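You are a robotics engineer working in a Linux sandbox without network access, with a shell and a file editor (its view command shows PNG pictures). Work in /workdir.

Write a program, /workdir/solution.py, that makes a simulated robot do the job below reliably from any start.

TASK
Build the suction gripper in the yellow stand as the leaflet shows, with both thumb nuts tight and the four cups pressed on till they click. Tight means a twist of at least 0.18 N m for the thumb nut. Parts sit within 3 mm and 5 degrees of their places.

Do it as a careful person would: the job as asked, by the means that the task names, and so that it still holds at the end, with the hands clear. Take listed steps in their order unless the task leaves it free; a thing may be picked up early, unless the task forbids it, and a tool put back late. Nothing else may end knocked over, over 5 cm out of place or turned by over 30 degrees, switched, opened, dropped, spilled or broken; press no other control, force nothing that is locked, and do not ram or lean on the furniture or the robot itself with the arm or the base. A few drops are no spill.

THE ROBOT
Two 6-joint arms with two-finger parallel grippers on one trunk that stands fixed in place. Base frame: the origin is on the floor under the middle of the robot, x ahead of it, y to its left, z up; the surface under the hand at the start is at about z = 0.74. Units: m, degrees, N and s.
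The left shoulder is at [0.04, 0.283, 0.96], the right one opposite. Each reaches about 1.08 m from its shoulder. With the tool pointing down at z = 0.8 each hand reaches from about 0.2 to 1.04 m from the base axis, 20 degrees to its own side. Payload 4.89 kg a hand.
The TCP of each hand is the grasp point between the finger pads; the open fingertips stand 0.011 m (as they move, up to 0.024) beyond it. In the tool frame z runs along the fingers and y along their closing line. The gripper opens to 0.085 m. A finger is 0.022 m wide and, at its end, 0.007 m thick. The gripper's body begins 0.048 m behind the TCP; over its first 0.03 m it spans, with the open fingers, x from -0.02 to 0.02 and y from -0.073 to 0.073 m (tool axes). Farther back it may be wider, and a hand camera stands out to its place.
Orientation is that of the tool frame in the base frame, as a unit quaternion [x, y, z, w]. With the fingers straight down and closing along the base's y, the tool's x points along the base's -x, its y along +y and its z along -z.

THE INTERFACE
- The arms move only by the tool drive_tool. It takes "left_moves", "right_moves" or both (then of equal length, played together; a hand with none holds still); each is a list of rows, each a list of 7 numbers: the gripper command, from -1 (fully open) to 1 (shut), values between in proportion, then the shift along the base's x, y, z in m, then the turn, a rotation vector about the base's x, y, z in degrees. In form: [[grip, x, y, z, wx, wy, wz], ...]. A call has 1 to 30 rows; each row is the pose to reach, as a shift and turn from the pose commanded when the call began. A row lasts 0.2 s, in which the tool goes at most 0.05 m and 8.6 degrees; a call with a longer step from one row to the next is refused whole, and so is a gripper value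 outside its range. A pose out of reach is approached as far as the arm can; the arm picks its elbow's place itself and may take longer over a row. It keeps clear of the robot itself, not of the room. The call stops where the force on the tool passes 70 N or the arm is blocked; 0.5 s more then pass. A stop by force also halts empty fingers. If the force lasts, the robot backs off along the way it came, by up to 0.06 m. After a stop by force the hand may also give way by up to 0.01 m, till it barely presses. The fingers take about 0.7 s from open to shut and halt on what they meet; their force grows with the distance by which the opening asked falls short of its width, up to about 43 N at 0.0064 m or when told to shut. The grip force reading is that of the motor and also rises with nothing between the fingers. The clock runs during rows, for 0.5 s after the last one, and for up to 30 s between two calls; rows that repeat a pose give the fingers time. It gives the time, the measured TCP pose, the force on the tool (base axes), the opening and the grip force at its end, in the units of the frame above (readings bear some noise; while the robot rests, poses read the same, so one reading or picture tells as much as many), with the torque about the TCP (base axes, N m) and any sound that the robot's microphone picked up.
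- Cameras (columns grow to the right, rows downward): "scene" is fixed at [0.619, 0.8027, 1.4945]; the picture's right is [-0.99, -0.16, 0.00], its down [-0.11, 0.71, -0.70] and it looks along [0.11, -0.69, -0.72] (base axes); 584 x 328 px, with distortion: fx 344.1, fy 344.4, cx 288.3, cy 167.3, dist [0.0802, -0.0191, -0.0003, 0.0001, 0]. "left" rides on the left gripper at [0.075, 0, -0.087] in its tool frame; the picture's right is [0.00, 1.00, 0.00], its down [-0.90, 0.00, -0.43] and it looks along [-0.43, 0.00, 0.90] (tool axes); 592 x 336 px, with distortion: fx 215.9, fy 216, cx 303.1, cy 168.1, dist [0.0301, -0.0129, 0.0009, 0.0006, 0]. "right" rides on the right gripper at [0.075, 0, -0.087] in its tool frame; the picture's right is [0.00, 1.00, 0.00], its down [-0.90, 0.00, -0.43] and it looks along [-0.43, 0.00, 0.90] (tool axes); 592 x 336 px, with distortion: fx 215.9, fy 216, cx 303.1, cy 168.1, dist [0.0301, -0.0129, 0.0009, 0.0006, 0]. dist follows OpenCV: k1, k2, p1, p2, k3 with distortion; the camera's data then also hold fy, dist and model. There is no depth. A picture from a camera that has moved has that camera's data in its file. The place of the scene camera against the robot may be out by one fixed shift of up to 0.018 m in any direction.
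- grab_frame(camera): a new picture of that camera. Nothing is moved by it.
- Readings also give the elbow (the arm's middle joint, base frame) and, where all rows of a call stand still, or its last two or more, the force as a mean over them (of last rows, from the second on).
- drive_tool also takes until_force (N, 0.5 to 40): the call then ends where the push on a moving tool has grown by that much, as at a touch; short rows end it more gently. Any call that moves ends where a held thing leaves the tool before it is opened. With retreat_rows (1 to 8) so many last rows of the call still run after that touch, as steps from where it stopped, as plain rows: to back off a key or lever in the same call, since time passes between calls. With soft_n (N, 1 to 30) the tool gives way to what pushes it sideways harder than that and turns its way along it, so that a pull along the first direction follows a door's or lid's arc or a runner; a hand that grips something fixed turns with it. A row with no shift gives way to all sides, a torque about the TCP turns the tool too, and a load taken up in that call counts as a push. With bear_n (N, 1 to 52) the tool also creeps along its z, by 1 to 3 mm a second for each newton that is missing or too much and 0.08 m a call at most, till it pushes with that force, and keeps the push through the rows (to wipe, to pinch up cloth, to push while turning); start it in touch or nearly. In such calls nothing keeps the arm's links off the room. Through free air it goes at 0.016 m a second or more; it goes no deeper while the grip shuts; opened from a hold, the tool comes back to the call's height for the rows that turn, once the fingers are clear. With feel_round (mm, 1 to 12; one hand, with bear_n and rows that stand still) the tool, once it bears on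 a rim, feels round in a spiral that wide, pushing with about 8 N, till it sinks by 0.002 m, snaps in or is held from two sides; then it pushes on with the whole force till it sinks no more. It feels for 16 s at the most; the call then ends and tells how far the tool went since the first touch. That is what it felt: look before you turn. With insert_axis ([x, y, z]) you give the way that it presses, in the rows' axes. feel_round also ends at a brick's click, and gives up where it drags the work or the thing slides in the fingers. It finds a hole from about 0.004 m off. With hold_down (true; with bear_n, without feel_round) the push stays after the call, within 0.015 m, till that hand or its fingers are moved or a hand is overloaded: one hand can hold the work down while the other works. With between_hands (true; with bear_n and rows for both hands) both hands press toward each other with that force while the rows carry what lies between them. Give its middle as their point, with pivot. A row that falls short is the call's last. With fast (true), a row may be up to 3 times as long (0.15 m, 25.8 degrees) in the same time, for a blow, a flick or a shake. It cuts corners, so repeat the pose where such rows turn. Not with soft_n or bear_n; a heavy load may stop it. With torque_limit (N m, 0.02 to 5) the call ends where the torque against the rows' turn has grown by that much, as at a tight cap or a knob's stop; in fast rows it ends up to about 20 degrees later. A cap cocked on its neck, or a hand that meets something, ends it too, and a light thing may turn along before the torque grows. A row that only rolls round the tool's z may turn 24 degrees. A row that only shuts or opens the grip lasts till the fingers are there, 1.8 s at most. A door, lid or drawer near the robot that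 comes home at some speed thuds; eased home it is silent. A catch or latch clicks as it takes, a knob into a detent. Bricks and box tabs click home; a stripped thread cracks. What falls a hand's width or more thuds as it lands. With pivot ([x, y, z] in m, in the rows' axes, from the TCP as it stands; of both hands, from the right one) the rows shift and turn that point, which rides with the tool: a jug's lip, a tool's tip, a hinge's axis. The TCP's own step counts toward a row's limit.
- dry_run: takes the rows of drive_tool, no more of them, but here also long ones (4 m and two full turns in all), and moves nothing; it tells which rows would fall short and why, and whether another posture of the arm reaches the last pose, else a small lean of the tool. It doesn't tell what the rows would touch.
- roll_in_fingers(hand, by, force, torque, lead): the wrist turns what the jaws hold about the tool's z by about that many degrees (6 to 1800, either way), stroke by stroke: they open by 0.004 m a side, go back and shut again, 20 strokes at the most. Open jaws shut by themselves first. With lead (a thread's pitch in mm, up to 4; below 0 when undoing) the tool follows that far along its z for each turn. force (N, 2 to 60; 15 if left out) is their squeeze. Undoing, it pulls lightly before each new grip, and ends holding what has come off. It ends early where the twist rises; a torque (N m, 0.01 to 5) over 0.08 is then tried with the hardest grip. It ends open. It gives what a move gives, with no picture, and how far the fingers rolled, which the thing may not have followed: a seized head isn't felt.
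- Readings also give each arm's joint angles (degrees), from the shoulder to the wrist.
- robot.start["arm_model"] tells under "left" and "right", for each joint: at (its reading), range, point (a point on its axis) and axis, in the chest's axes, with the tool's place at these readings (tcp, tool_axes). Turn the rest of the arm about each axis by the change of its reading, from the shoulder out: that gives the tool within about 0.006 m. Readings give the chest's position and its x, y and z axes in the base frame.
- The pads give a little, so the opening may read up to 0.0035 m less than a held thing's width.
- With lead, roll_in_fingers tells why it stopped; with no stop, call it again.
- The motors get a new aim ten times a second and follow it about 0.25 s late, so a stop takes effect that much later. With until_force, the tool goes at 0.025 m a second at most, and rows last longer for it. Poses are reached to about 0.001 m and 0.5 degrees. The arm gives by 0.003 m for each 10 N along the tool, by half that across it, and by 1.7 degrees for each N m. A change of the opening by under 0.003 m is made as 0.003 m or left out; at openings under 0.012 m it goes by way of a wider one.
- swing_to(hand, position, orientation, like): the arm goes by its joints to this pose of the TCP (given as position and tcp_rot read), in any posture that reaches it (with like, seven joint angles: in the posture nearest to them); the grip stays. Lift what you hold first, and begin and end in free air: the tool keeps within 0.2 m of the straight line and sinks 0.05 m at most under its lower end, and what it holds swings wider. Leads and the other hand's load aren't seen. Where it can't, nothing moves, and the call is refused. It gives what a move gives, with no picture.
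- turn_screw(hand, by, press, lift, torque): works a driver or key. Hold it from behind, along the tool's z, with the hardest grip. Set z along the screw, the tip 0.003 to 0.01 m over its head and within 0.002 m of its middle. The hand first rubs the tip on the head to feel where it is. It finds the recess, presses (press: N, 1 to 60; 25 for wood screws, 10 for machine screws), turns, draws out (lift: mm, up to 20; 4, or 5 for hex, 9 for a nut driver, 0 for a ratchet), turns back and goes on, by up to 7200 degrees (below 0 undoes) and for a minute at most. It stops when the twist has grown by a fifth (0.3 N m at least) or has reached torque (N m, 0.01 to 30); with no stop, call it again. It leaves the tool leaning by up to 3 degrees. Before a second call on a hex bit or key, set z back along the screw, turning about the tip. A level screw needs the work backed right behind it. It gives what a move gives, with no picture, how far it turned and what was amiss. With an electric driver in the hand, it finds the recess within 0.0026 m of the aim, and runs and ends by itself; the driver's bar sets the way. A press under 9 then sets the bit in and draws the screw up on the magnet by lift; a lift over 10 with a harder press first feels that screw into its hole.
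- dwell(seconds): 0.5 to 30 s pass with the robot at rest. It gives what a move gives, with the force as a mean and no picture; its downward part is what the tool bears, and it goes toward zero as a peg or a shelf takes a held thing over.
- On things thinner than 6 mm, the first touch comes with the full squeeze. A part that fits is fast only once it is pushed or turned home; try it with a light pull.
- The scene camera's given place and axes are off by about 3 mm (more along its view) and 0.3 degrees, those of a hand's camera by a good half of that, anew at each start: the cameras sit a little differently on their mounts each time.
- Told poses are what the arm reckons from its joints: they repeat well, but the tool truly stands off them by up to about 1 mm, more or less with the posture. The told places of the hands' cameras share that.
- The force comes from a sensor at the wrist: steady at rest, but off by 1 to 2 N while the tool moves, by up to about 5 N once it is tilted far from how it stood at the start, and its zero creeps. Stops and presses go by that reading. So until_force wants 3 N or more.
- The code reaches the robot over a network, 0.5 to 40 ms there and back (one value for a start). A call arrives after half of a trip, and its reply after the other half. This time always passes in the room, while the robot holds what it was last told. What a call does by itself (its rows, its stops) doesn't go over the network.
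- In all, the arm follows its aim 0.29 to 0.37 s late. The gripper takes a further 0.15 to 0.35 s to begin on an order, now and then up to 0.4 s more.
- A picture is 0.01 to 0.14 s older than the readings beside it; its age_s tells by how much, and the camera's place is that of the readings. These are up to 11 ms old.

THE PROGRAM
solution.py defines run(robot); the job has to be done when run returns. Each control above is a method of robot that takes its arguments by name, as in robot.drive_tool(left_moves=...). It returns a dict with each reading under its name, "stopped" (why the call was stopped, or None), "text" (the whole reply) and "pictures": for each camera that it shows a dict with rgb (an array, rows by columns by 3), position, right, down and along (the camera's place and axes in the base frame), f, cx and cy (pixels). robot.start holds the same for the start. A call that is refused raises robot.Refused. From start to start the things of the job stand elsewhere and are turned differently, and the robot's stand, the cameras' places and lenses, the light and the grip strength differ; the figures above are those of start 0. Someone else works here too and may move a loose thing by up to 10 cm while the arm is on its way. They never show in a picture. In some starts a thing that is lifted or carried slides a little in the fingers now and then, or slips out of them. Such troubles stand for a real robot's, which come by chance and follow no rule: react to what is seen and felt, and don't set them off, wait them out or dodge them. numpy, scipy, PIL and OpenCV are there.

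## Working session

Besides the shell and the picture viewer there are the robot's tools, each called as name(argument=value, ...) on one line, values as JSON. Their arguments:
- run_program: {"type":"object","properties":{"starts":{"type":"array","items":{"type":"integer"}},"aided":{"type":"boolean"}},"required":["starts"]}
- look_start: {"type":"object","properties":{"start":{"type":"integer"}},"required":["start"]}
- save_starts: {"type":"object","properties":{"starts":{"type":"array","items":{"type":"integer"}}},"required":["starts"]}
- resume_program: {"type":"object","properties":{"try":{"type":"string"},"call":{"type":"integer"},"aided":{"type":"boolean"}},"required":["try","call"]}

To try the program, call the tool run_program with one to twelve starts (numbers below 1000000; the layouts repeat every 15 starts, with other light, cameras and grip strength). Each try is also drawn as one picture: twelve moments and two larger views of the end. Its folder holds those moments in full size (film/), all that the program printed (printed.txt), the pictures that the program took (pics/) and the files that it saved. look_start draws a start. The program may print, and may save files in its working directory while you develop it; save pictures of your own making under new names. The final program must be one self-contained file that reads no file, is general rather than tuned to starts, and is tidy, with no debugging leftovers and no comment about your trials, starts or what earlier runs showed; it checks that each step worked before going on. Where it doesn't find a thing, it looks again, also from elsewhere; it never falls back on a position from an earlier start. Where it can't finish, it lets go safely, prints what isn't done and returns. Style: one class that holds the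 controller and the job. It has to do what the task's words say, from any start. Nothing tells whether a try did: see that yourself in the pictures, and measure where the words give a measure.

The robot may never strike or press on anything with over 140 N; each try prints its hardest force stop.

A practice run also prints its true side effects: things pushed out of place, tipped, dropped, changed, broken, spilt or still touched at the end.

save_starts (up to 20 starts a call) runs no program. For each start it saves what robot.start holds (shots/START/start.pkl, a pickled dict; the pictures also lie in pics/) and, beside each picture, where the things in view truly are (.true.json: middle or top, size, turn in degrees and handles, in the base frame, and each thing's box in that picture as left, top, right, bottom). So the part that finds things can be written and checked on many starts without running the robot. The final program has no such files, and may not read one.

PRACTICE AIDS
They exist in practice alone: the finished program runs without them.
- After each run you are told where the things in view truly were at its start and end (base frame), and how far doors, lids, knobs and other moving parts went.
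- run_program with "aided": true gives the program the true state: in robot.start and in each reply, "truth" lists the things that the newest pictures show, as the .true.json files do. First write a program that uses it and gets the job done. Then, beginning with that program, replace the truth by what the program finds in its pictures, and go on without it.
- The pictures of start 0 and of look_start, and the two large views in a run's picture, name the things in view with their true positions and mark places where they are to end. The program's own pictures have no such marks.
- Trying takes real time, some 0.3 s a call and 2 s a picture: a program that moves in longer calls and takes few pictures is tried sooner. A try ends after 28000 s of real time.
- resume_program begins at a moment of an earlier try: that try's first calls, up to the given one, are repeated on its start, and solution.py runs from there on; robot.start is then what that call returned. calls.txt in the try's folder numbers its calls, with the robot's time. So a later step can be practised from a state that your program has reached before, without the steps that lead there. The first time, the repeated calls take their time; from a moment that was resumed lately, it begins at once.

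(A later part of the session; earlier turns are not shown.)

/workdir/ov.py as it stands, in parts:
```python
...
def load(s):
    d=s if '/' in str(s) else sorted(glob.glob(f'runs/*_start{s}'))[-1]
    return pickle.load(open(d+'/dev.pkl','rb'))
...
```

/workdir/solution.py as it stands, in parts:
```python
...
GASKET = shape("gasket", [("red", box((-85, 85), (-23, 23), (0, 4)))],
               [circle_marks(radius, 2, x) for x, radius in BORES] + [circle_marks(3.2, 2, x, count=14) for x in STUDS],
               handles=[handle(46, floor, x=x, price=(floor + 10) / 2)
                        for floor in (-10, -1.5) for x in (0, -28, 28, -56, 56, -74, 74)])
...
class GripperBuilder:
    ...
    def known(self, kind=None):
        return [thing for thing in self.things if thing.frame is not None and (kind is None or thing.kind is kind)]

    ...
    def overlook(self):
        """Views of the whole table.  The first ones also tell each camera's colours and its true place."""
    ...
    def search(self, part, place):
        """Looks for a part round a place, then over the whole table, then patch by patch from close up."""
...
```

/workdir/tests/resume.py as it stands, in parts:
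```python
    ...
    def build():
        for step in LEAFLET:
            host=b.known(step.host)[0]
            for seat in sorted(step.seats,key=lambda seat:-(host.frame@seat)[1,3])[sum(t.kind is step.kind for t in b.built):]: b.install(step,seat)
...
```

```bash
cd /workdir && ls && cat mk.sh && cat res.py | head -60 && wc -l src/*.py solution.py && diff <(cat final_054.py) solution.py
```

```text
__pycache__
col.py
cols.pkl
data.py
e1.py
e10.py
e11.py
e12.py
e13.py
e14.py
e15.py
e16.py
e2.py
e3.py
e4.py
e5.py
e6.py
e7.py
e8.py
e9.py
ed.py
final_049.py
final_052.py
final_054.py
geo.py
last.sh
lg.sh
lib.py
mk.sh
mounts.pkl
obs.pkl
ov.py
pics
pv.py
res.py
runs
sheet.py
shots
sm.py
sm2.sh
solution.py
src
src_old1
src_old2
src_old3
src_old4
src_old5
src_old6
src_old7
src_old8
start0
t1.py
t10.py
t11.py
t12.py
t13.py
t14.py
t15.py
t16.py
t17.py
t18.py
t19.py
t2.py
t20.py
t21.py
t22.py
t23.py
t24.py
t25.py
t26.py
t27.py
t28.py
t29.py
t3.py
t30.py
t31.py
t32.py
t33.py
t34.py
t35.py
t36.py
t37.py
t38.py
t39.py
t4.py
t40.py
t41.py
t42.py
t43.py
t430.py
t430b.py
t44.py
t45.py
t46.py
t47.py
t48.py
t49.py
t5.py
t6.py
t7.py
t8.py
t9.py
tests
truth.py
v1.py
v2.py
worlds.pkl
wrap.py
x1.py
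xlib.py
ylib.py
#!/bin/sh
# mk.sh final | [DROP="{...}"] mk.sh QUICK(0/1) [test file]
cd /workdir
if [ "$1" = final ]; then cat src/p[1-4]*.py | grep -v '#dbg$' > solution.py
else (cat src/p[1-4]*.py; echo "QUICK=$1"; echo "DROP=${DROP:-dict()}"; cat src/dev.py $2) > solution.py; fi
python3 -m py_compile solution.py && wc -l solution.py
"""res.py RUNDIR TIME : writes tests/resume.py that restores what was known at the first picture after TIME"""
import pickle,sys,zlib,base64
d=pickle.load(open(sys.argv[1]+'/dev.pkl','rb')); p=next(p for p in d['pics'] if p['t']>=float(sys.argv[2]))
s=dict(things=[(k,f if f is not None or len(sys.argv)<4 else pickle.load(open('/tmp/f.pkl','rb')),b) for k,f,b in p['things']],**{k:d[k] for k in('top','ground','mount','table')})
open('tests/resume.py','w').write('''
STATE=%r
def TEST(b):
    import zlib,base64
    s=pickle.loads(zlib.decompress(base64.b64decode(STATE))); K={k.name:k for k in [t.kind for t in LEAFLET]+[STAND,BLOCK,REST]}
    b.top,b.ground,b.mount,b.table_colour=s['top'],s['ground'],s['mount'],s['table']
    for k,f,built in s['things']:
        t=Record(kind=K[k],frame=f,tried=[]); b.things.append(t)
        if built:
            b.built.append(t); t.showing=next((x.showing for x in LEAFLET if x.kind is t.kind),t.kind)
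    order=[STAND]+[x.kind for x in LEAFLET]; b.built.sort(key=lambda t:[k is t.kind for k in order].index(True))
    def build():
        for step in LEAFLET:
            host=b.known(step.host)[0]
            for seat in sorted(step.seats,key=lambda seat:-(host.frame@seat)[1,3])[sum(t.kind is step.kind for t in b.built):]: b.install(step,seat)
    b.build=build; b.work()
'''%base64.b64encode(zlib.compress(pickle.dumps(s))).decode())
print([(k,f is None) for k,f,bu in p['things'] if f is None], p['t'])
    53 src/dev.py
   224 src/p1_geometry.py
   429 src/p2_vision.py
   388 src/p3_planning.py
   521 src/p4_builder.py
  1540 solution.py
  3155 total
962,964c962,964
< def dragging_move(kind, frame, top, room):
<     """Drags a long part, taken wherever the fingers get at it, straight to where it can be grasped properly."""
<     points, goals, blocks = apply(raised(frame, 2 * MM), filled(kind.bodies, 10 * MM)), [], []
---
> def slides(kind, frame, ways, most, top, room):
>     """The best goals that a long part reaches by up to so many steps along one of these ways, and can be grasped at."""
>     points, goals = apply(raised(frame, 2 * MM), filled(kind.bodies, 10 * MM)), []
966,968c966,968
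<     for way in ring(15, 0, count=18):
<         touching = np.sum(room[(levels, *cell_of(points))] < 0)
<         for count in range(1, 9):
---
>     touching = np.sum(room[(levels, *cell_of(points))] < 0)
>     for way in ways:
>         for count in range(1, most + 1):
975a976,981
>     return sorted(goals, key=lambda goal: goal[1])[:8]
> 
> 
> def dragging_move(kind, frame, top, room):
>     """Drags a long part, taken wherever the fingers get at it, straight to where it can be grasped properly."""
>     goals, blocks = slides(kind, frame, ring(15, 0, count=18), 8, top, room), []
986,987c992,1007
<     move = rough_move(frame, blocks, sorted(goals, key=lambda goal: goal[1])[:8], range(-40, 41, 10), room)
<     return move and changed(move, drags=True)
---
>     move = rough_move(frame, blocks, goals, range(-40, 41, 10), room)
>     return move and changed(move, drags=True, put=raised(move.put, 2 * MM))
> 
> 
> def pushing_move(kind, frame, top, room):
>     """Pushes a long part that the fingers can't get round by one end, with them shut, out into the open."""
>     moves, shut = [], [handle(0, 0.5, 0, x, play=0) for x in (0, -6, 6)]
>     for end in (1, -1):
>         face = apply(frame, kind.slab * (0, 1, 1) + (end * kind.size[0], 0, 0))
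>         block = pose((*face[:, :2].mean(axis=0), max(face[:, 2].min(), TABLE)), (0, 0, heading(frame) + 90 * end))
>         ahead = block[:3, 1]
>         goals = slides(kind, frame, [15 * MM * ahead], 16, top, room)
>         move = rough_move(frame, [(shifted(block, -18 * MM * ahead), shut)], goals, range(-40, 41, 10), room)
>         if move:
>             moves.append(changed(move, drags=True, put=shifted(move.put, 8 * MM * ahead)))
>     return max(moves, key=lambda move: move.score, default=None)
1017,1019c1037,1041
<     if roughly or not move:
<         return (rescue_move(kind, frame, spots, room) if kind.round else dragging_move(kind, frame, top, room)) or move
<     return move
---
>     if move and not roughly:
>         return move
>     if kind.round:
>         return rescue_move(kind, frame, spots, room) or move
>     return dragging_move(kind, frame, top, room) or move or pushing_move(kind, frame, top, room)
1238c1260
<         they shut bit by bit."""
---
>         they shut bit by bit.  Fingers that come shut, to push, need only get there."""
1243a1266,1267
>         if not grip.width:
>             return True
1317c1341
<             way = (move.put - move.pick)[:3, 3] + 2 * MM * UP
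---
>             way = (move.put - move.pick)[:3, 3]
```

```bash
cd /workdir && cat src/dev.py && ls runs | tail -40 && cat runs/054_start430/calls.txt | tail -40
```

```text
import pickle, time, traceback
def _fmt(x):
    if isinstance(x, (float, np.floating)): return '%.4g' % x if abs(x) >= 10 else '%.2f' % x
    if isinstance(x, np.ndarray): return '[' + ' '.join(('%.3f' if 0.7 < x.ravel()[-1] < 1.1 and 0.55 < x.ravel()[0] < 1.2 else '%.1f') % v for v in x.ravel()) + ']'
    if isinstance(x, (list, tuple)): return '(' + ' '.join(map(_fmt, x)) + ')'
    return str(x)
class Dev(GripperBuilder):
    quick = QUICK
    def __init__(self, robot):
        super().__init__(robot); self.log = open('log.txt', 'w'); self.n = 0; self.shots = []; self.pics = []
    def note(self, *a):
        self.log.write('%5.0f ' % self.reading['time_s'] + ' '.join(map(_fmt, a)) + '\n'); self.log.flush()
    def saw(self, hand, picture, view):
        self.pics.append(dict({k: v for k, v in picture.items() if k != 'rgb'}, png=cv2.imencode('.png', picture['rgb'])[1], hand=hand, p=self.reading[hand + '_position'], w=self.width(hand), t=self.reading['time_s'],
                              things=[(t.kind.name, t.frame, any(t is b for b in self.built)) for t in self.things]))
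        view.n = len(self.pics) - 1
    def brief(self, move):
        if not move: return None
        f = lambda s: '(%.3f %.3f %.3f %.0f %.0f_%.0f)' % tuple(s)
        return '%s %s %.1f %s>%s' % ('final' if move.final else 'drag' if move.drags else 'rough' if move.rough else 'stage', move.hand, move.score, f(state_of(move.hand, move.pick)), f(state_of(move.hand, move.put)))
    def shot(self, tag, view, kind, frame):
        e = np.vstack([outline(view, kind, frame), marked_edges(view, kind, frame)]); u = project(view, e[:, :3])
        self.shots.append(dict(tag=tag, n=view.n, kind=kind.name, frame=frame, u=np.float32(u[sample(view.open, u) > 0.5]), t=self.reading['time_s']))
    def travel(self, hand, goal, load=None):
        if not hasattr(self, 'rng'): self.rng = np.random.default_rng(int(1e4 * abs(self.robot.start['left_position'][0] + self.robot.start['right_position'][1])) + DROP.get('seed', 0) + int(sum(p['rgb'].sum() for p in self.robot.start['pictures'].values())))
        self.dropping = bool(load) and self.rng.random() < DROP.get(load.kind.name, DROP.get('all', 0)) * DROP.get("again", 0.0) ** getattr(load, 'drops', 0)
        self.load = load
        return super().travel(hand, goal, load)
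    def follow(self, hand, states, **options):
        if not (getattr(self, 'dropping', False) and len(states) > 5): return super().follow(hand, states, **options)
        self.dropping = False; self.load.drops = getattr(self.load, 'drops', 0) + 1
        k = int(self.rng.integers(3, min(len(states), 22))); here = self.tool(hand); w = self.opening[hand]
        frames = [pose_of(s) for s in states[:k + 2]]
        if not self.load.kind.round and self.rng.random() < DROP.get('tumble', 0):
            k = min(k, 5); s = states[k].copy(); s[2] += 0.02; s2 = s.copy(); s2[5] = self.rng.uniform(65, 85) * min((-1, 1), key=lambda q: arm_posture(hand, pose_of(np.r_[s[:5], 75 * q])).stretch)
            super().follow(hand, [*states[:k], *between(states[k - 1], s, 0.03), *between(s, s2, 0.03)]); self.note('TUMBLE', s2); self.bumps = 0
            here = self.tool(hand); frames = [here] * 3; k = 0
        rows = [[1 - 2 * (w + (0.02 if i >= k else 0)) / OPEN, *(f - here)[:3, 3].tolist(), *turn_between(here, f).tolist()] for i, f in enumerate(frames)]
        self.reading = self.robot.drive_tool(**{hand + '_moves': rows + rows[-1:] * 2})
        self.note('INDUCED row %d/%d' % (k, len(states)), self.tool(hand)[:3, 3]); self.jaws(hand, w)
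        return 'left the tool'
    def install(self, step, seat):
        if DROP.get('stop') == step.kind.name: raise Stuck('dev stop')
        super().install(step, seat)
    def dump(self):
        pickle.dump(dict(pics=self.pics, shots=self.shots, mount=self.mount, table=self.table_colour, top=self.top, ground=self.ground), open('dev.pkl', 'wb'))
def run(robot):
    b = Dev(robot)
    try: (TEST if 'TEST' in globals() else Dev.work)(b)
    except Exception: print(traceback.format_exc()[-700:]); b.note(traceback.format_exc())
    b.dump()
049_start400
049_start401
049_start402
049_start403
049_start404
049_start405
049_start406
049_start407
049_start408
049_start409
049_start410
049_start411
050_start402
050_start409
051_start402
052_start412
052_start413
052_start414
052_start415
052_start416
052_start417
052_start418
052_start419
052_start420
052_start421
052_start422
052_start423
053_start417
054_start424
054_start425
054_start426
054_start427
054_start428
054_start429
054_start430
054_start431
054_start432
054_start433
054_start434
054_start435
84 137.3 s drive_tool
85 137.3 s grab_frame
86 141.8 s drive_tool
87 141.8 s grab_frame
88 143.0 s drive_tool
89 144.2 s drive_tool
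90 145.3 s drive_tool
91 146.4 s drive_tool
92 147.6 s drive_tool
93 151.8 s drive_tool
94 153.1 s drive_tool
95 154.7 s drive_tool
96 154.7 s grab_frame
97 160.0 s drive_tool
98 161.6 s drive_tool
99 161.6 s grab_frame
100 164.2 s drive_tool
101 164.3 s grab_frame
102 165.5 s drive_tool
103 168.0 s drive_tool
104 170.1 s drive_tool
105 170.1 s grab_frame
106 173.7 s drive_tool
107 174.8 s drive_tool
108 176.4 s drive_tool
109 181.1 s drive_tool
110 181.2 s grab_frame
111 185.0 s drive_tool
112 185.0 s grab_frame
113 188.9 s drive_tool
114 188.9 s grab_frame
115 192.7 s drive_tool
116 192.7 s grab_frame
117 201.4 s drive_tool
118 201.4 s grab_frame
119 204.8 s drive_tool
120 204.9 s grab_frame
121 208.7 s drive_tool
122 208.7 s grab_frame
123 221.4 s drive_tool
```

```bash
cd /workdir && cat src/p4_builder.py
```

```text
# ---------------------------------------------------------------- the robot at work

# Poses (x, y, z, yaw, tilt) from which the hand cameras overlook the table, and where an idle hand waits.
OVERLOOK = {"left": [(0.715, 0.45, 0.953, 0, 0), (0.88, 0.45, 0.984, 0, 20),
                     (0.86, 0.132, 0.987, -10, 22), (0.715, 0.15, 0.953, 0, 0)],
            "right": [(0.715, -0.3, 0.953, 0, 0), (0.88, -0.3, 0.984, 0, 20),
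                      (0.86, -0.062, 0.987, 10, 22), (0.715, -0.08, 0.953, 0, 0)]}
PARKED = {hand: (0.58, 0.45 * side, 1.05, 0, 0) for hand, side in SIDE.items()}
HINT, PRESENT, LIKELY, CLEAR, SURE = 0.07, 0.15, 0.25, 0.35, 0.45  # grades of likeness()
NUT_SNUG, NUT_FIRM, NUT_PITCH = 0.2, 0.3, 1.0  # N m, N m, mm
LIP_OPENING, LIP_FORCE = 30 * MM, 26


def apart_from(things, others):
    return [thing for thing in things if all(thing is not other for other in others)]


class Stuck(Exception):
    """The job can't be taken any further."""


class GripperBuilder:
    """Moves the arms, keeps track of the things on the table and works through the leaflet."""

    def __init__(self, robot):
        self.robot, self.reading = robot, robot.start
        self.opening = dict.fromkeys(SIDE, OPEN)
        self.mount = dict.fromkeys(SIDE, CAMERA_PLACE)
        self.table_colour = {}
        self.parked, self.holding = set(), None
        self.bumps, self.clicked, self.dropped = 0, False, False
        self.things, self.built = [], []
        self.top = np.ones(CELLS.shape[:2], bool)
        self.ground = height_map([]) + 0.1

    # -------------------------------------------------------- moving

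    def tool(self, hand):
        frame = pose(self.reading[hand + "_position"])
        frame[:3, :3] = Rotation.from_quat(self.reading[hand + "_tcp_rot"]).as_matrix()
        return frame

    def width(self, hand):
        return self.reading[hand + "_gripper_width"]

    def drive(self, hand, frames, **options):
        """Runs the tool through these poses; returns why it was stopped, or None."""
        grip = float(np.clip(1 - 2 * self.opening[hand] / OPEN, -1, 1))
        for first in range(0, len(frames), 22):
            here = self.tool(hand)
            rows = [[grip, *(frame - here)[:3, 3].tolist(), *turn_between(here, frame).tolist()]
                    for frame in frames[first:first + 22]]
            self.reading = self.robot.drive_tool(**{hand + "_moves": rows}, **options)
            self.clicked |= "snap" in self.reading["text"]
            stopped = self.reading["stopped"]
            if stopped:
                if not options: self.note('STOPPED', stopped[14:90], self.tool(hand)[:3, 3], self.reading[hand + "_ft_force"]) #dbg
                if not options:
                    self.dropped |= "left the tool" in stopped
                    self.bumps += "left the tool" not in stopped
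                if self.bumps > 2:
                    raise Stuck("the arm keeps meeting something")
                return stopped
        return None

    def follow(self, hand, states, **options):
        return self.drive(hand, [pose_of(state) for state in [*states, states[-1]]], **options)

    def line(self, hand, goal, pace=0.02, **options):
        return self.follow(hand, between(state_of(hand, self.tool(hand)), state_of(hand, goal), pace), **options)

    def rise(self, hand, height=HOVER):
        return self.line(hand, raised(self.tool(hand), height))

    def settle(self, hand, goal):
        """Brings the tool to the pose exactly.  The arm ignores tiny moves, so each correction starts with a hop."""
        stopped = self.line(hand, goal)
        for _ in range(2):
            if not stopped and apart(self.tool(hand), goal) > 0.3 * MM:
                stopped = self.line(hand, raised(goal, 6 * MM)) or self.line(hand, goal)
        return stopped

    def jaws(self, hand, opening):
        self.opening[hand] = opening
        self.drive(hand, [self.tool(hand)])

    def park(self, hand):
        self.parked, self.opening[hand] = set(SIDE), OPEN
        self.travel(hand, pose_of(PARKED[hand]))

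    def travel(self, hand, goal, load=None):
        """Takes the hand, with the part that it holds, over everything to the pose; the other hand keeps away."""
        for other in set(SIDE) - {hand} - self.parked:
            self.park(other)
        self.parked = set(SIDE) - {hand}
        points = np.vstack([hand_points(round(width, 3))[0] for width in (self.width(hand), self.opening[hand])])
        if load:
            points = np.vstack([points, apply(load.held, filled(load.kind.bodies, 10 * MM))])
        return self.follow(hand, route(hand, self.tool(hand), goal, points, self.heights(load), 0.03 if load else 0.04))

    # -------------------------------------------------------- looking

    def known(self, kind=None):
        return [thing for thing in self.things if thing.frame is not None and (kind is None or thing.kind is kind)]

    def heights(self, *without):
        return height_map(apart_from(self.known(), without), self.ground)

    def look(self, hand):
        picture = self.robot.grab_frame(camera=hand)["pictures"][hand]
        view = make_view(picture, self.tool(hand)[:3, 3], self.width(hand), self.mount[hand])
        if hand in self.table_colour:
            balance(view, self.table_colour[hand])
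        self.saw(hand, picture, view) #dbg
        return view

    def overlook(self):
        """Views of the whole table.  The first ones also tell each camera's colours and its true place."""
        views = []
        for hand, states in OVERLOOK.items():
            self.opening[hand], own = OPEN, []
            for state in states:
                self.travel(hand, pose_of(state))
                own.append(self.look(hand))
            if hand not in self.table_colour:
                self.table_colour[hand] = table_colour(own)
                for view in own:
                    balance(view, self.table_colour[hand])
                self.mount[hand] = true_mount(own, self.width(hand))
                for view in own:
                    view.place = apply(view.tool, self.mount[hand])
            views += own
        return views

    def inspect(self, place, distance, yaws=(-50, 50)):
        """Views of a place from several sides."""
        hand = min(SIDE, key=lambda hand: arm_posture(hand, tool_pose(place)).stretch)
        self.opening[hand], views = OPEN, []
        for yaw in yaws:
            tool = viewpoint(hand, place, yaw, distance)
            points = apply(tool, hand_points(OPEN)[0])
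            self.travel(hand, raised(tool, max((self.heights()[cell_of(points)] - points[:, 2]).max() + 20 * MM, 0)))
            views.append(self.look(hand))
        return views

    def find(self, views, kind, allowed, fallen=False, hints=()):
        """(likeness, pose) of what may be things of this kind that aren't known yet, the likeliest first."""
        taken, found = [thing.frame for thing in self.known(kind)], []
        for score, frame in sightings(views, kind, allowed, height_map(self.known()), taken, fallen, hints):
            if score > HINT and is_new(kind, frame, taken):
                if score > 0.2: self.note('  found', kind.name, score, middle(kind, frame), lean(frame)) #dbg
                taken.append(frame)
                found.append((score, frame))
        return found

    def spot(self, part, views, allowed, fallen=True):
        """Tries to find the part in these views, with a closer look at each place where they only hint at it."""
        for score, frame in self.find(views, part.kind, allowed & (self.ground < TABLE + 0.09), fallen)[:3]:
            if fallen or score < SURE + 0.1:
                place = middle(part.kind, frame)
                yaws = (-85, 0, 85) if fallen and not part.kind.round else (-50, 50)
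                closer = self.inspect(place, 0.16 + part.kind.size[0] / 2, yaws)
                score, frame = (self.find(closer, part.kind, within(place, 0.03), fallen, [frame]) + [(0, None)])[0]
            if score > CLEAR:
                part.frame = frame
                self.note('spotted', part.kind.name, score, middle(part.kind, frame), lean(frame)) #dbg
                return True
        return False

    def search(self, part, place):
        """Looks for a part round a place, then over the whole table, then patch by patch from close up."""
        part.frame, place = None, np.r_[place[:2], TABLE]
        self.note('SEARCH', part.kind.name, place) #dbg
        if self.spot(part, self.inspect(place, 0.25), self.top & within(place, 0.18)):
            return
        if self.spot(part, self.overlook(), self.top):
            return
        patches = CELLS[44::64, 32::64][self.top[44::64, 32::64]]
        for patch in sorted(patches, key=lambda patch: np.linalg.norm(patch - place[:2])):
            if self.spot(part, self.inspect(np.r_[patch, TABLE], 0.2), self.top & within(patch, 0.13)):
                return
        raise Stuck("no " + part.kind.name + " is to be seen")

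    def survey(self):
        """Finds the stand and all the parts, and maps what else is in the way."""
        views = self.overlook()
        self.top = table_top(views)
        stand = Record(kind=STAND, frame=None)
        self.things.append(stand)
        self.built.append(stand)
        stand.frame = next((frame for score, frame in self.find(views, STAND, self.top) if score > LIKELY), None)
        if stand.frame is None:
            self.search(stand, CELLS[self.top].mean(axis=0))
        self.top = grown(self.top, 2) & within(stand.frame[:3, 3], 0.55)
        wanted = [(BLOCK, 1)] + [(step.kind, len(step.seats)) for step in LEAFLET]
        for kind, count in sorted(wanted, key=lambda pair: pair[0].round):
            least = SURE if kind.round else LIKELY if kind.handles else PRESENT
            frames = [frame for score, frame in self.find(views, kind, self.top) if score > least]
            self.things += [Record(kind=kind, frame=frame, tried=[]) for frame in (frames + [None] * count)[:count]]
        self.things += [Record(kind=REST, frame=raised(gasket.frame, -REST.height)) for gasket in self.known(GASKET)]
        self.ground = surroundings(views, self.known(), stand.frame)
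        close = self.inspect(stand.frame[:3, 3], 0.2)
        stand.frame = fit(close, STAND, stand.frame, freedom((3, 3, 0), (0, 0, 1.5)), (5, 3))
        for part in [thing for thing in self.things if thing.frame is None and thing.kind.handles]:
            by_stand = self.spot(part, close, within(stand.frame[:3, 3], 0.13), fallen=False)
            if not (by_stand or self.spot(part, views, self.top, fallen=False)):
                self.search(part, stand.frame[:3, 3])
        self.ground = surroundings(views, self.known(), stand.frame)

    # -------------------------------------------------------- handling

    def bears(self, hand):
        """Whether something keeps the fingers from closing as far as they were told."""
        return self.width(hand) > max(self.opening[hand], 0) + MM

    def holds(self, move):
        return not self.dropped and self.bears(move.hand) and self.width(move.hand) < move.grip.widest

    def grasp(self, move, goal):
        """Feels the fingers down to the tool pose and shuts them; True if they then hold the part.
        Round the edge of a leaning part they come in along their length, and on a fallen one, which may roll aside,
        they shut bit by bit.  Fingers that come shut, to push, need only get there."""
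        hand, grip = move.hand, move.grip
        self.line(hand, raised(goal, HOVER - 8 * MM))
        for frame in [goal @ pose((0, 0, -20 * MM))] * bool(move.rough and abs(goal[2, 1]) > 0.2) + [goal]:
            if self.line(hand, frame, 5 * MM, until_force=8):
                self.note('BLOCKED', (self.tool(hand) - goal)[:3, 3] / MM) #dbg
                return False
        if not grip.width:
            return True
        self.jaws(hand, grip.width - grip.squeeze)
        self.dropped = False
        while move.rough and self.opening[hand] > 0 and not self.bears(hand):
            self.jaws(hand, self.opening[hand] - grip.squeeze)
        self.note('grip', self.width(hand) / MM, self.reading[hand + "_gripper_force"], (self.tool(hand) - goal)[:3, 3] / MM) #dbg
        return self.holds(move)

    def pick(self, part, move):
        """Has a last look at the part and grasps it; if it isn't where it was thought to be, finds it again."""
        hand, kind = move.hand, part.kind
        self.opening[hand] = move.grip.opening
        self.travel(hand, raised(move.pick, HOVER))
        view = self.look(hand)
        frame = fit([view], kind, part.frame, resting_ways(kind, part.frame, 6))
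        goal = frame @ inverse(move.held)
        there = likeness([view], kind, frame) > (LIKELY if kind.round or move.rough or misses(part) > 1 else CLEAR)
        self.note('hover', likeness([view], kind, frame), (frame - part.frame)[:2, 3] / MM, turn_between(part.frame, frame)[2]); self.shot('hover', view, kind, frame) #dbg
        if there and apart(goal, move.pick) > 5 * MM:
            part.frame = frame
            return False
        part.tried.append(part.frame)
        if there and self.grasp(move, goal):
            view = self.look(hand)
            across = view.tool[:3, 1]
            frame = shifted(frame, across * ((view.tool - goal)[:3, 3] @ across))
            ways = freedom((2, 0, 0), axes=np.c_[np.cross(across, UP), across, UP])
            part.frame = fit([view], kind, frame, ways, (4, 3))
            part.held, self.holding = inverse(view.tool) @ part.frame, move
            self.note('held', likeness([view], kind, part.frame), (part.held - move.held)[:3, 3] / MM); self.shot('held', view, kind, part.frame) #dbg
            return True
        if there:
            self.let_go(move)
        self.search(part, middle(kind, part.frame))
        return False

    def let_go(self, move):
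        self.jaws(move.hand, max(move.grip.release, self.opening[move.hand]))
        self.holding = None
        if abs(self.tool(move.hand)[2, 1]) > 0.4:
            self.line(move.hand, self.tool(move.hand) @ pose((0, 0, -40 * MM)), 5 * MM)
        self.rise(move.hand)

    def carry(self, part, move, target, height):
        """Brings the part this high over its target and sees how it now sits in the fingers.
        Returns the tool pose that would put it there, or None if it was lost."""
        hand, kind = move.hand, part.kind
        if self.travel(hand, raised(target @ inverse(part.held), height), part) or not self.holds(move):
            self.note('LOST', kind.name, self.width(hand) / MM, 'thud' in self.reading["text"]) #dbg
            return None
        if move.rough:
            return move.put
        view = self.look(hand)
        frame = view.tool @ part.held
        ways = freedom((0, 0, 5)) if kind.round else freedom((3, 3, 5), (move.grip.bank / 4, 3, 5), frame[:3, :3])
        frame = fit([view], kind, frame, ways, (8, 6, 4, 3))
        self.note('in hand', likeness([view], kind, frame), (frame - view.tool @ part.held)[:3, 3] / MM, turn_between(view.tool @ part.held, frame)); self.shot('inhand', view, kind, frame) #dbg
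        part.held = inverse(view.tool) @ frame
        return target @ inverse(part.held)

    def put_down(self, part, move, target):
        """Sets the held part down at the target; if it was lost on the way, finds it again."""
        hand = move.hand
        goal = self.carry(part, move, target, HOVER)
        if goal is not None and not self.line(hand, raised(goal, HOVER - 6 * MM)):
            if not self.line(hand, raised(goal, 12 * MM), 5 * MM, until_force=3):
                self.line(hand, raised(goal, -3 * MM), 1.5 * MM, until_force=3)
            self.note('put down', (self.tool(hand) - goal)[:3, 3] / MM) #dbg
        arrived = goal is not None and self.holds(move) and abs((self.tool(hand) - goal)[2, 3]) < 8 * MM
        place = middle(part.kind, self.tool(hand) @ part.held)
        self.let_go(move)
        part.frame = target
        if move.rough or not arrived:
            self.search(part, place)

    def relocate(self, part, move):
        """Makes a move that doesn't end in the part's seat."""
        if not self.pick(part, move):
            return
        if move.drags:
            way = (move.put - move.pick)[:3, 3]
            self.line(move.hand, shifted(self.tool(move.hand), way), 5 * MM, until_force=15)
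            place = middle(part.kind, self.tool(move.hand) @ part.held)
            self.let_go(move)
            self.search(part, place)
        else:
            self.put_down(part, move, move.put @ move.held)

    def set_aside(self, part, place):
        """Moves a part to a free spot away from the place; False if there is no way to."""
        move = plan_move(part, self.heights(part), self.top & ~within(place[:3, 3], 0.14), self.built[0].frame)
        self.note('PLAN aside', part.kind.name, self.brief(move)) #dbg
        if move:
            self.relocate(part, move)
        return bool(move)

    def make_way(self, part, step, target):
        """Sets aside one of the neighbours that keep the hand from the part or, if none can be, takes the part out from
        among them; False if neither is of use."""
        neighbours = [other for other in apart_from(self.loose(), [part]) if gap_between(part, other) < 0.08]
        neighbours.sort(key=lambda other: (not other.kind.round, gap_between(part, other)))
        for count in range(1, len(neighbours) + 1):
            heights = self.heights(part, *neighbours[:count])
            if plan_move(part, heights, self.top, target, step):
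                if any(self.set_aside(other, part.frame) for other in neighbours[count - 1::-1]):
                    return True
                move = plan_move(part, heights, self.top, target)
                self.note('PLAN aside', part.kind.name, self.brief(move)) #dbg
                if move:
                    self.relocate(part, move)
                return bool(move)
        return False

    # -------------------------------------------------------- fitting the parts

    def sight(self, step, host, move):
        """Aims the move by a look at the host from where the hand will be with the part."""
        self.opening[move.hand] = OPEN
        self.travel(move.hand, raised(move.put, step.entry + 12 * MM))
        below = self.built[:[id(thing) for thing in self.built].index(id(host)) + 1]
        others = [Record(kind=getattr(thing, "showing", thing.kind), frame=thing.frame)
                  for thing in apart_from(self.known(), below) if thing.kind.handles]
        for look in (lambda: [self.look(move.hand)], lambda: self.inspect(host.frame[:3, 3], 0.2)):
            views = [masked(view, others) for view in look()]
            frame = fit(views, host.kind, host.frame, freedom((3, 3, 0.3), (0.2, 0.2, 1.5)), (5, 3))
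            if likeness(views, host.kind, frame) > PRESENT:
                break
        else:
            raise Stuck("the " + host.kind.name + " is no longer in its place")
        if step.guide:
            frame = fit(views, step.guide, frame, freedom((2, 2, 0), (0, 0, 0.2)), (3,))
        view = views[0] #dbg
        seat, change = (move.put @ move.held)[:3, 3], frame @ inverse(host.frame)
        self.note('sight', likeness([view], host.kind, frame), (apply(change, seat) - seat) / MM, turn_between(host.frame, frame)); self.shot('sight', view, host.kind, frame) #dbg
        change = pose((*apply(change, seat)[:2], seat[2]), (0, 0, heading(change))) @ pose(-seat)
        host.frame, move.put = change @ host.frame, change @ move.put

    def push(self, hand, goal, force, done):
        """Pushes down towards the tool pose and, if that hasn't done it, feels round for the way in."""
        self.line(hand, raised(goal, -(6 + 0.8 * force) * MM), 2 * MM, until_force=force)
        self.note('pressed', (self.tool(hand) - goal)[:3, 3] / MM, self.reading[hand + "_ft_force"], done()) #dbg
        if not done():
            self.drive(hand, [self.tool(hand)] * 4, bear_n=max(force + 4, 9), feel_round=4, insert_axis=[0, 0, -1])
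            self.note('FELT', (self.tool(hand) - goal)[:3, 3] / MM, self.reading[hand + "_ft_force"], done(), (self.reading["stopped"] or '')[28:70]) #dbg
        return done()

    def press(self, step, move, goal):
        """Presses the held part in; True if it is still held and has sunk to the tool pose."""
        def done():
            return (self.tool(move.hand) - goal)[2, 3] < step.slack or not self.holds(move)

        return self.push(move.hand, goal, step.force, done) and self.holds(move)

    def click(self, move):
        """Presses a cup, which is round again now that it is let go, home by its lip with the fingertips."""
        self.opening[move.hand] = LIP_OPENING
        lip = raised(move.put, CUP.height - move.grip.floor)
        self.travel(move.hand, raised(lip, 20 * MM))
        clicked = self.push(move.hand, lip, LIP_FORCE, lambda: self.clicked)
        self.rise(move.hand, 30 * MM)
        return clicked

    def twist(self, hand, by, torque):
        """Screws on the nut between the fingers; True if it came to resist with this torque."""
        self.reading = self.robot.roll_in_fingers(hand=hand, by=by, force=20, torque=torque, lead=NUT_PITCH)
        self.note('rolled', by, torque, self.reading["stopped"], self.tool(hand)[2, 3] / MM) #dbg
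        return "torque asked" in (self.reading["stopped"] or "")

    def tighten(self, part, move):
        """Takes the nut, which sits on its stud, squarely by the head, runs it down and nips it up.
        If the fingers slide on it before it is firm, it must at least still be snug."""
        hand = move.hand
        goal = raised(self.tool(hand), (self.tool(hand) @ (part.held - move.held))[2, 3])
        self.jaws(hand, move.grip.release)
        self.line(hand, goal, 2 * MM, until_force=8)
        if self.quick: return not self.twist(hand, 200, NUT_SNUG) #dbg
        snug = any(self.twist(hand, 1800, NUT_SNUG) for _ in range(5))
        return snug and (self.twist(hand, 25, NUT_FIRM) or self.twist(hand, 25, NUT_SNUG))

    def sits(self, part, step, target, home, views):
        """Whether the views show the part in its seat or straight over it; that becomes its pose.
        The height of a small part is hard to see, so one that was felt to be home is sought only there."""
        kind, highest = step.showing, step.slack if home and step.kind.round else step.entry
        ways = freedom((0.4, 0.4, 3)) if kind.round else freedom((2, 2, 2), (0, 0, 1))
        frames = [fit(views, kind, raised(target, height), ways, (5, 3)) for height in np.linspace(0, highest, 3)]
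        score, frame = max(((likeness(views, kind, frame), frame) for frame in frames), key=lambda pair: pair[0])
        self.note('sits', score, (frame - target)[:3, 3] / MM); self.shot('sits', views[0], kind, frame) #dbg
        part.frame = frame
        return score > (CLEAR if not kind.round else PRESENT if home else LIKELY)

    def insert(self, part, step, move):
        """Puts the held part into its seat and checks that it is home."""
        hand, kind, target = move.hand, part.kind, move.put @ move.held
        engaged, self.clicked = apart(part.frame, target) < 3 * MM, False
        home = engaged and self.press(step, move, raised(self.tool(hand), (target - part.frame)[2, 3]))
        for _ in range(2):
            goal = self.carry(part, move, target, step.entry + 22 * MM) if self.holds(move) and not home else None
            if goal is not None and not self.settle(hand, raised(goal, step.entry + 5 * MM)):
                home = self.press(step, move, goal)
        if self.holds(move) and not (home or engaged):
            self.put_down(part, move, part.frame)
            return False
        place = middle(kind, self.tool(hand) @ part.held)
        if home and kind is NUT:
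            home = self.tighten(part, move)
        self.let_go(move)
        if np.linalg.norm((place - target[:3, 3])[:2]) < 0.04:
            at_a_glance = home and self.sits(part, step, target, home, [self.look(hand)])
            if at_a_glance or self.sits(part, step, target, home, self.inspect(target[:3, 3], 0.17)):
                home = home and (kind.round or (part.frame - target)[2, 3] < step.entry / 2)
                return home and (kind is not CUP or self.click(move))
        self.search(part, place)
        return False

    def loose(self, kind=None):
        return [thing for thing in apart_from(self.known(kind), self.built) if thing.kind.handles]

    def install(self, step, seat):
        """Gets one more part of the step's kind into this seat.  One that has fallen on the work is taken first."""
        host = self.known(step.host)[0]
        for _ in range(30):
            target, parts = host.frame @ seat, sorted(self.loose(step.kind), key=lambda part: -part.frame[1, 3])
            parts = [part for part in parts if self.on_work(part)] or parts
            moves = ((part, plan_move(part, self.heights(part), self.top, target, step)) for part in parts)
            part, move = next((pair for pair in moves if pair[1]), (None, None))
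            self.note('PLAN', step.kind.name, self.brief(move)) #dbg
            if not move:
                if not any(self.make_way(part, step, target) for part in parts):
                    raise Stuck("the hand can't get at the " + step.kind.name)
            elif misses(part) % 4 == 3:
                self.make_way(part, step, target)
                part.tried.append(part.frame)
            elif not move.final:
                self.relocate(part, move)
            else:
                if not self.on_work(part):
                    self.sight(step, host, move)
                if self.pick(part, move) and self.insert(part, step, move):
                    part.frame, part.showing = host.frame @ seat, step.showing
                    self.built.append(part)
                    return
        raise Stuck("the " + step.kind.name + " won't go home")

    # -------------------------------------------------------- the job

    def on_work(self, part):
        """Whether the part is in or over the housing's place."""
        return np.all(np.abs(apply(inverse(self.built[0].frame), middle(part.kind, part.frame))[:2]) < (0.135, 0.046))

    def clear_stand(self):
        """Takes small parts out of the housing's place."""
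        for _ in range(12):
            strays = [part for part in self.loose() if part.kind.round and self.on_work(part)]
            if not strays:
                return
            if not any(self.set_aside(part, self.built[0].frame) for part in strays):
                break
        raise Stuck("the stand can't be cleared")

    def build(self):
        self.survey()
        self.clear_stand()
        for step in LEAFLET:
            host = self.known(step.host)[0]
            for seat in sorted(step.seats, key=lambda seat: -(host.frame @ seat)[1, 3]):
                self.install(step, seat)

    def finish(self):
        """Sets down whatever is still held and takes both hands clear."""
        self.bumps = 0
        if self.holding:
            self.line(self.holding.hand, raised(self.tool(self.holding.hand), -0.3), 5 * MM, until_force=4)
            self.let_go(self.holding)
        for hand in set(SIDE) - self.parked:
            self.park(hand)

    def work(self):
        for task in (self.build, self.finish):
            try:
                task()
            except (Stuck, self.robot.Refused) as reason:
                print("Stopped:", reason)
        for step in LEAFLET:
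            missing = len(step.seats) - sum(part.kind is step.kind for part in self.built)
            if missing:
                print(f"Not done: {missing} x {step.kind.name}")


def run(robot):
    GripperBuilder(robot).work()
```

```bash
cd /workdir && python3 - <<'E'
import pickle
d=pickle.load(open('runs/039_start310/dev.pkl','rb'))
for p in d['pics'][:45]:
    print(round(p['t']),[k for k,f,b in p['things'] if b], [k for k,f,b in p['things'] if f is None])
E
cat t430b.py; sed -n 60,90p runs/054_start430/calls.txt
```

```text
4 [] []
6 [] []
9 [] []
10 [] []
15 [] []
17 [] []
19 [] []
21 [] []
33 ['stand'] ['strainer', 'strainer', 'strainer']
36 ['stand'] ['strainer', 'strainer', 'strainer']
43 ['stand'] ['strainer', 'strainer', 'strainer']
46 ['stand'] ['strainer', 'strainer', 'strainer']
54 ['stand'] ['strainer', 'strainer']
58 ['stand'] ['strainer', 'strainer']
65 ['stand'] ['strainer']
69 ['stand'] ['strainer']
75 ['stand'] []
78 ['stand'] []
84 ['stand'] []
87 ['stand'] []
97 ['stand'] []
101 ['stand', 'housing'] []
103 ['stand', 'housing'] []
109 ['stand', 'housing'] []
111 ['stand', 'housing'] []
124 ['stand', 'housing'] []
128 ['stand', 'housing', 'silencer'] []
131 ['stand', 'housing', 'silencer'] []
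136 ['stand', 'housing', 'silencer'] []
140 ['stand', 'housing', 'silencer'] []
152 ['stand', 'housing', 'silencer'] []
154 ['stand', 'housing', 'silencer', 'cartridge'] []
157 ['stand', 'housing', 'silencer', 'cartridge'] []
163 ['stand', 'housing', 'silencer', 'cartridge'] []
167 ['stand', 'housing', 'silencer', 'cartridge'] []
177 ['stand', 'housing', 'silencer', 'cartridge'] []
184 ['stand', 'housing', 'silencer', 'cartridge', 'cartridge'] []
187 ['stand', 'housing', 'silencer', 'cartridge', 'cartridge'] []
193 ['stand', 'housing', 'silencer', 'cartridge', 'cartridge'] []
196 ['stand', 'housing', 'silencer', 'cartridge', 'cartridge'] []
210 ['stand', 'housing', 'silencer', 'cartridge', 'cartridge'] []
224 ['stand', 'housing', 'silencer', 'cartridge', 'cartridge'] []
226 ['stand', 'housing', 'gasket', 'silencer', 'cartridge', 'cartridge'] []
228 ['stand', 'housing', 'gasket', 'silencer', 'cartridge', 'cartridge'] []
233 ['stand', 'housing', 'gasket', 'silencer', 'cartridge', 'cartridge'] []
from t430 import *
d,things=scene('runs/039_start310')
g=[t for t in things if t.kind is GASKET][0]; h=[t for t in things if t.kind is HOUSING][0]; seat=h.frame@LEAFLET[3].seats[0]
H=height_map([t for t in things if t is not g],d['ground'])
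for x,y,a in [(0.931,0.215,-86),(0.92,0.2,90),(0.925,0.17,-92),(0.94,0.25,100),(0.775,0.21,90),(0.92,0.3,90),(0.93,0.40,-86)]:
    g.frame=pose((x,y,0.74),(0,0,a)); t=time.time(); m=plan_move(g,H,d['top'],seat,LEAFLET[3])
    print((x,y,a),m and (m.hand,m.final,m.drags,round(m.grip.width,3),np.round(state_of(m.hand,m.pick),3).tolist(),np.round(state_of(m.hand,m.put),3).tolist()),round(time.time()-t,1))
60 100.2 s drive_tool
61 100.3 s grab_frame
62 101.5 s drive_tool
63 104.0 s drive_tool
64 105.6 s drive_tool
65 105.6 s grab_frame
66 109.1 s drive_tool
67 109.1 s grab_frame
68 110.3 s drive_tool
69 111.5 s drive_tool
70 112.6 s drive_tool
71 113.7 s drive_tool
72 114.9 s drive_tool
73 119.2 s drive_tool
74 120.5 s drive_tool
75 122.1 s drive_tool
76 122.1 s grab_frame
77 127.4 s drive_tool
78 128.4 s drive_tool
79 128.4 s grab_frame
80 131.5 s drive_tool
81 131.5 s grab_frame
82 132.7 s drive_tool
83 135.3 s drive_tool
84 137.3 s drive_tool
85 137.3 s grab_frame
86 141.8 s drive_tool
87 141.8 s grab_frame
88 143.0 s drive_tool
89 144.2 s drive_tool
90 145.3 s drive_tool
```

```bash
cd /workdir && cp solution.py cand_push.py && python3 res.py runs/039_start310 184 && python3 - <<'E'
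p='tests/resume.py'
s=open(p).read()
s=s.replace("    def build():\n","    def build():\n        b.table_colour={}; b.overlook(); b.search(b.known(GASKET)[0],np.array((0.93,0.215)))\n")
open(p,'w').write(s)
E
DROP="{'stop':'thumb nut'}" ./mk.sh 0 tests/resume.py && tail -8 solution.py | cut -c1-200
```

```text
[] 186.9
1634 solution.py
            b.built.append(t); t.showing=next((x.showing for x in LEAFLET if x.kind is t.kind),t.kind)
    order=[STAND]+[x.kind for x in LEAFLET]; b.built.sort(key=lambda t:[k is t.kind for k in order].index(True))
    def build():
        b.table_colour={}; b.overlook(); b.search(b.known(GASKET)[0],np.array((0.93,0.215)))
        for step in LEAFLET:
            host=b.known(step.host)[0]
            for seat in sorted(step.seats,key=lambda seat:-(host.frame@seat)[1,3])[sum(t.kind is step.kind for t in b.built):]: b.install(step,seat)
    b.build=build; b.work()
```

resume_program(try="054_start430", call=122)

```text
start 430: the program ran to its end; ended at 1221 s after 392 calls; force stops 0; side effects: none; picture: runs/055_start430/film.png
truly, at the start (base frame, m): ejector housing middle [0.927, 0.457, 0.777], turned -87.0 degrees; ejector cartridge middle [0.737, -0.083, 0.759], turned 76.0 degrees; ejector cartridge middle [0.968, 0.234, 0.759], turned -142.0 degrees; silencer middle [0.965, 0.12, 0.759], turned 116.0 degrees; gasket middle [0.758, 0.454, 0.756], turned -112.0 degrees; cup bar middle [0.707, 0.204, 0.756], turned 74.0 degrees; bronze strainer middle [0.769, -0.188, 0.75], turned 11.0 degrees; bronze strainer middle [0.754, -0.156, 0.75], turned 97.0 degrees; bronze strainer middle [0.978, 0.069, 0.75], turned -93.0 degrees; bronze strainer middle [0.666, -0.12, 0.75], turned 127.0 degrees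; thumb nut middle [1.056, 0.495, 0.753], turned 139.0 degrees; thumb nut middle [0.783, 0.631, 0.753], turned 77.0 degrees; bellows cup middle [0.665, 0.004, 0.76], turned 99.0 degrees; bellows cup middle [0.663, -0.067, 0.76], turned -52.0 degrees; bellows cup middle [0.758, 0.008, 0.76], turned 136.0 degrees; bellows cup middle [0.791, -0.073, 0.76], turned -75.0 degrees
truly, at the end (base frame, m): ejector housing middle [0.85, 0.209, 0.789], turned -90.0 degrees; gasket middle [0.849, 0.21, 0.794], turned -90.0 degrees; cup bar middle [0.85, 0.208, 0.812], turned 90.0 degrees; bronze strainer middle [0.769, -0.188, 0.75], turned 11.0 degrees; bronze strainer middle [0.754, -0.156, 0.75], turned 97.0 degrees; bronze strainer middle [0.666, -0.12, 0.75], turned 127.0 degrees; thumb nut middle [1.056, 0.495, 0.753], turned 139.0 degrees; thumb nut middle [0.783, 0.631, 0.753], turned 77.0 degrees; bellows cup middle [0.665, 0.004, 0.76], turned 99.0 degrees; bellows cup middle [0.663, -0.067, 0.76], turned -52.0 degrees; bellows cup middle [0.758, 0.008, 0.76], turned 136.0 degrees; bellows cup middle [0.791, -0.073, 0.76], turned -75.0 degrees; gasket rest middle [0.758, 0.454, 0.747], turned -112.0 degrees; medium green post middle [0.865, -0.542, 0.782], turned -90.0 degrees; short red post middle [0.865, -0.608, 0.77], turned -90.0 degrees
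Stopped: dev stop
Not done: 2 x thumb nut
Not done: 4 x strainer
Not done: 4 x cup
```

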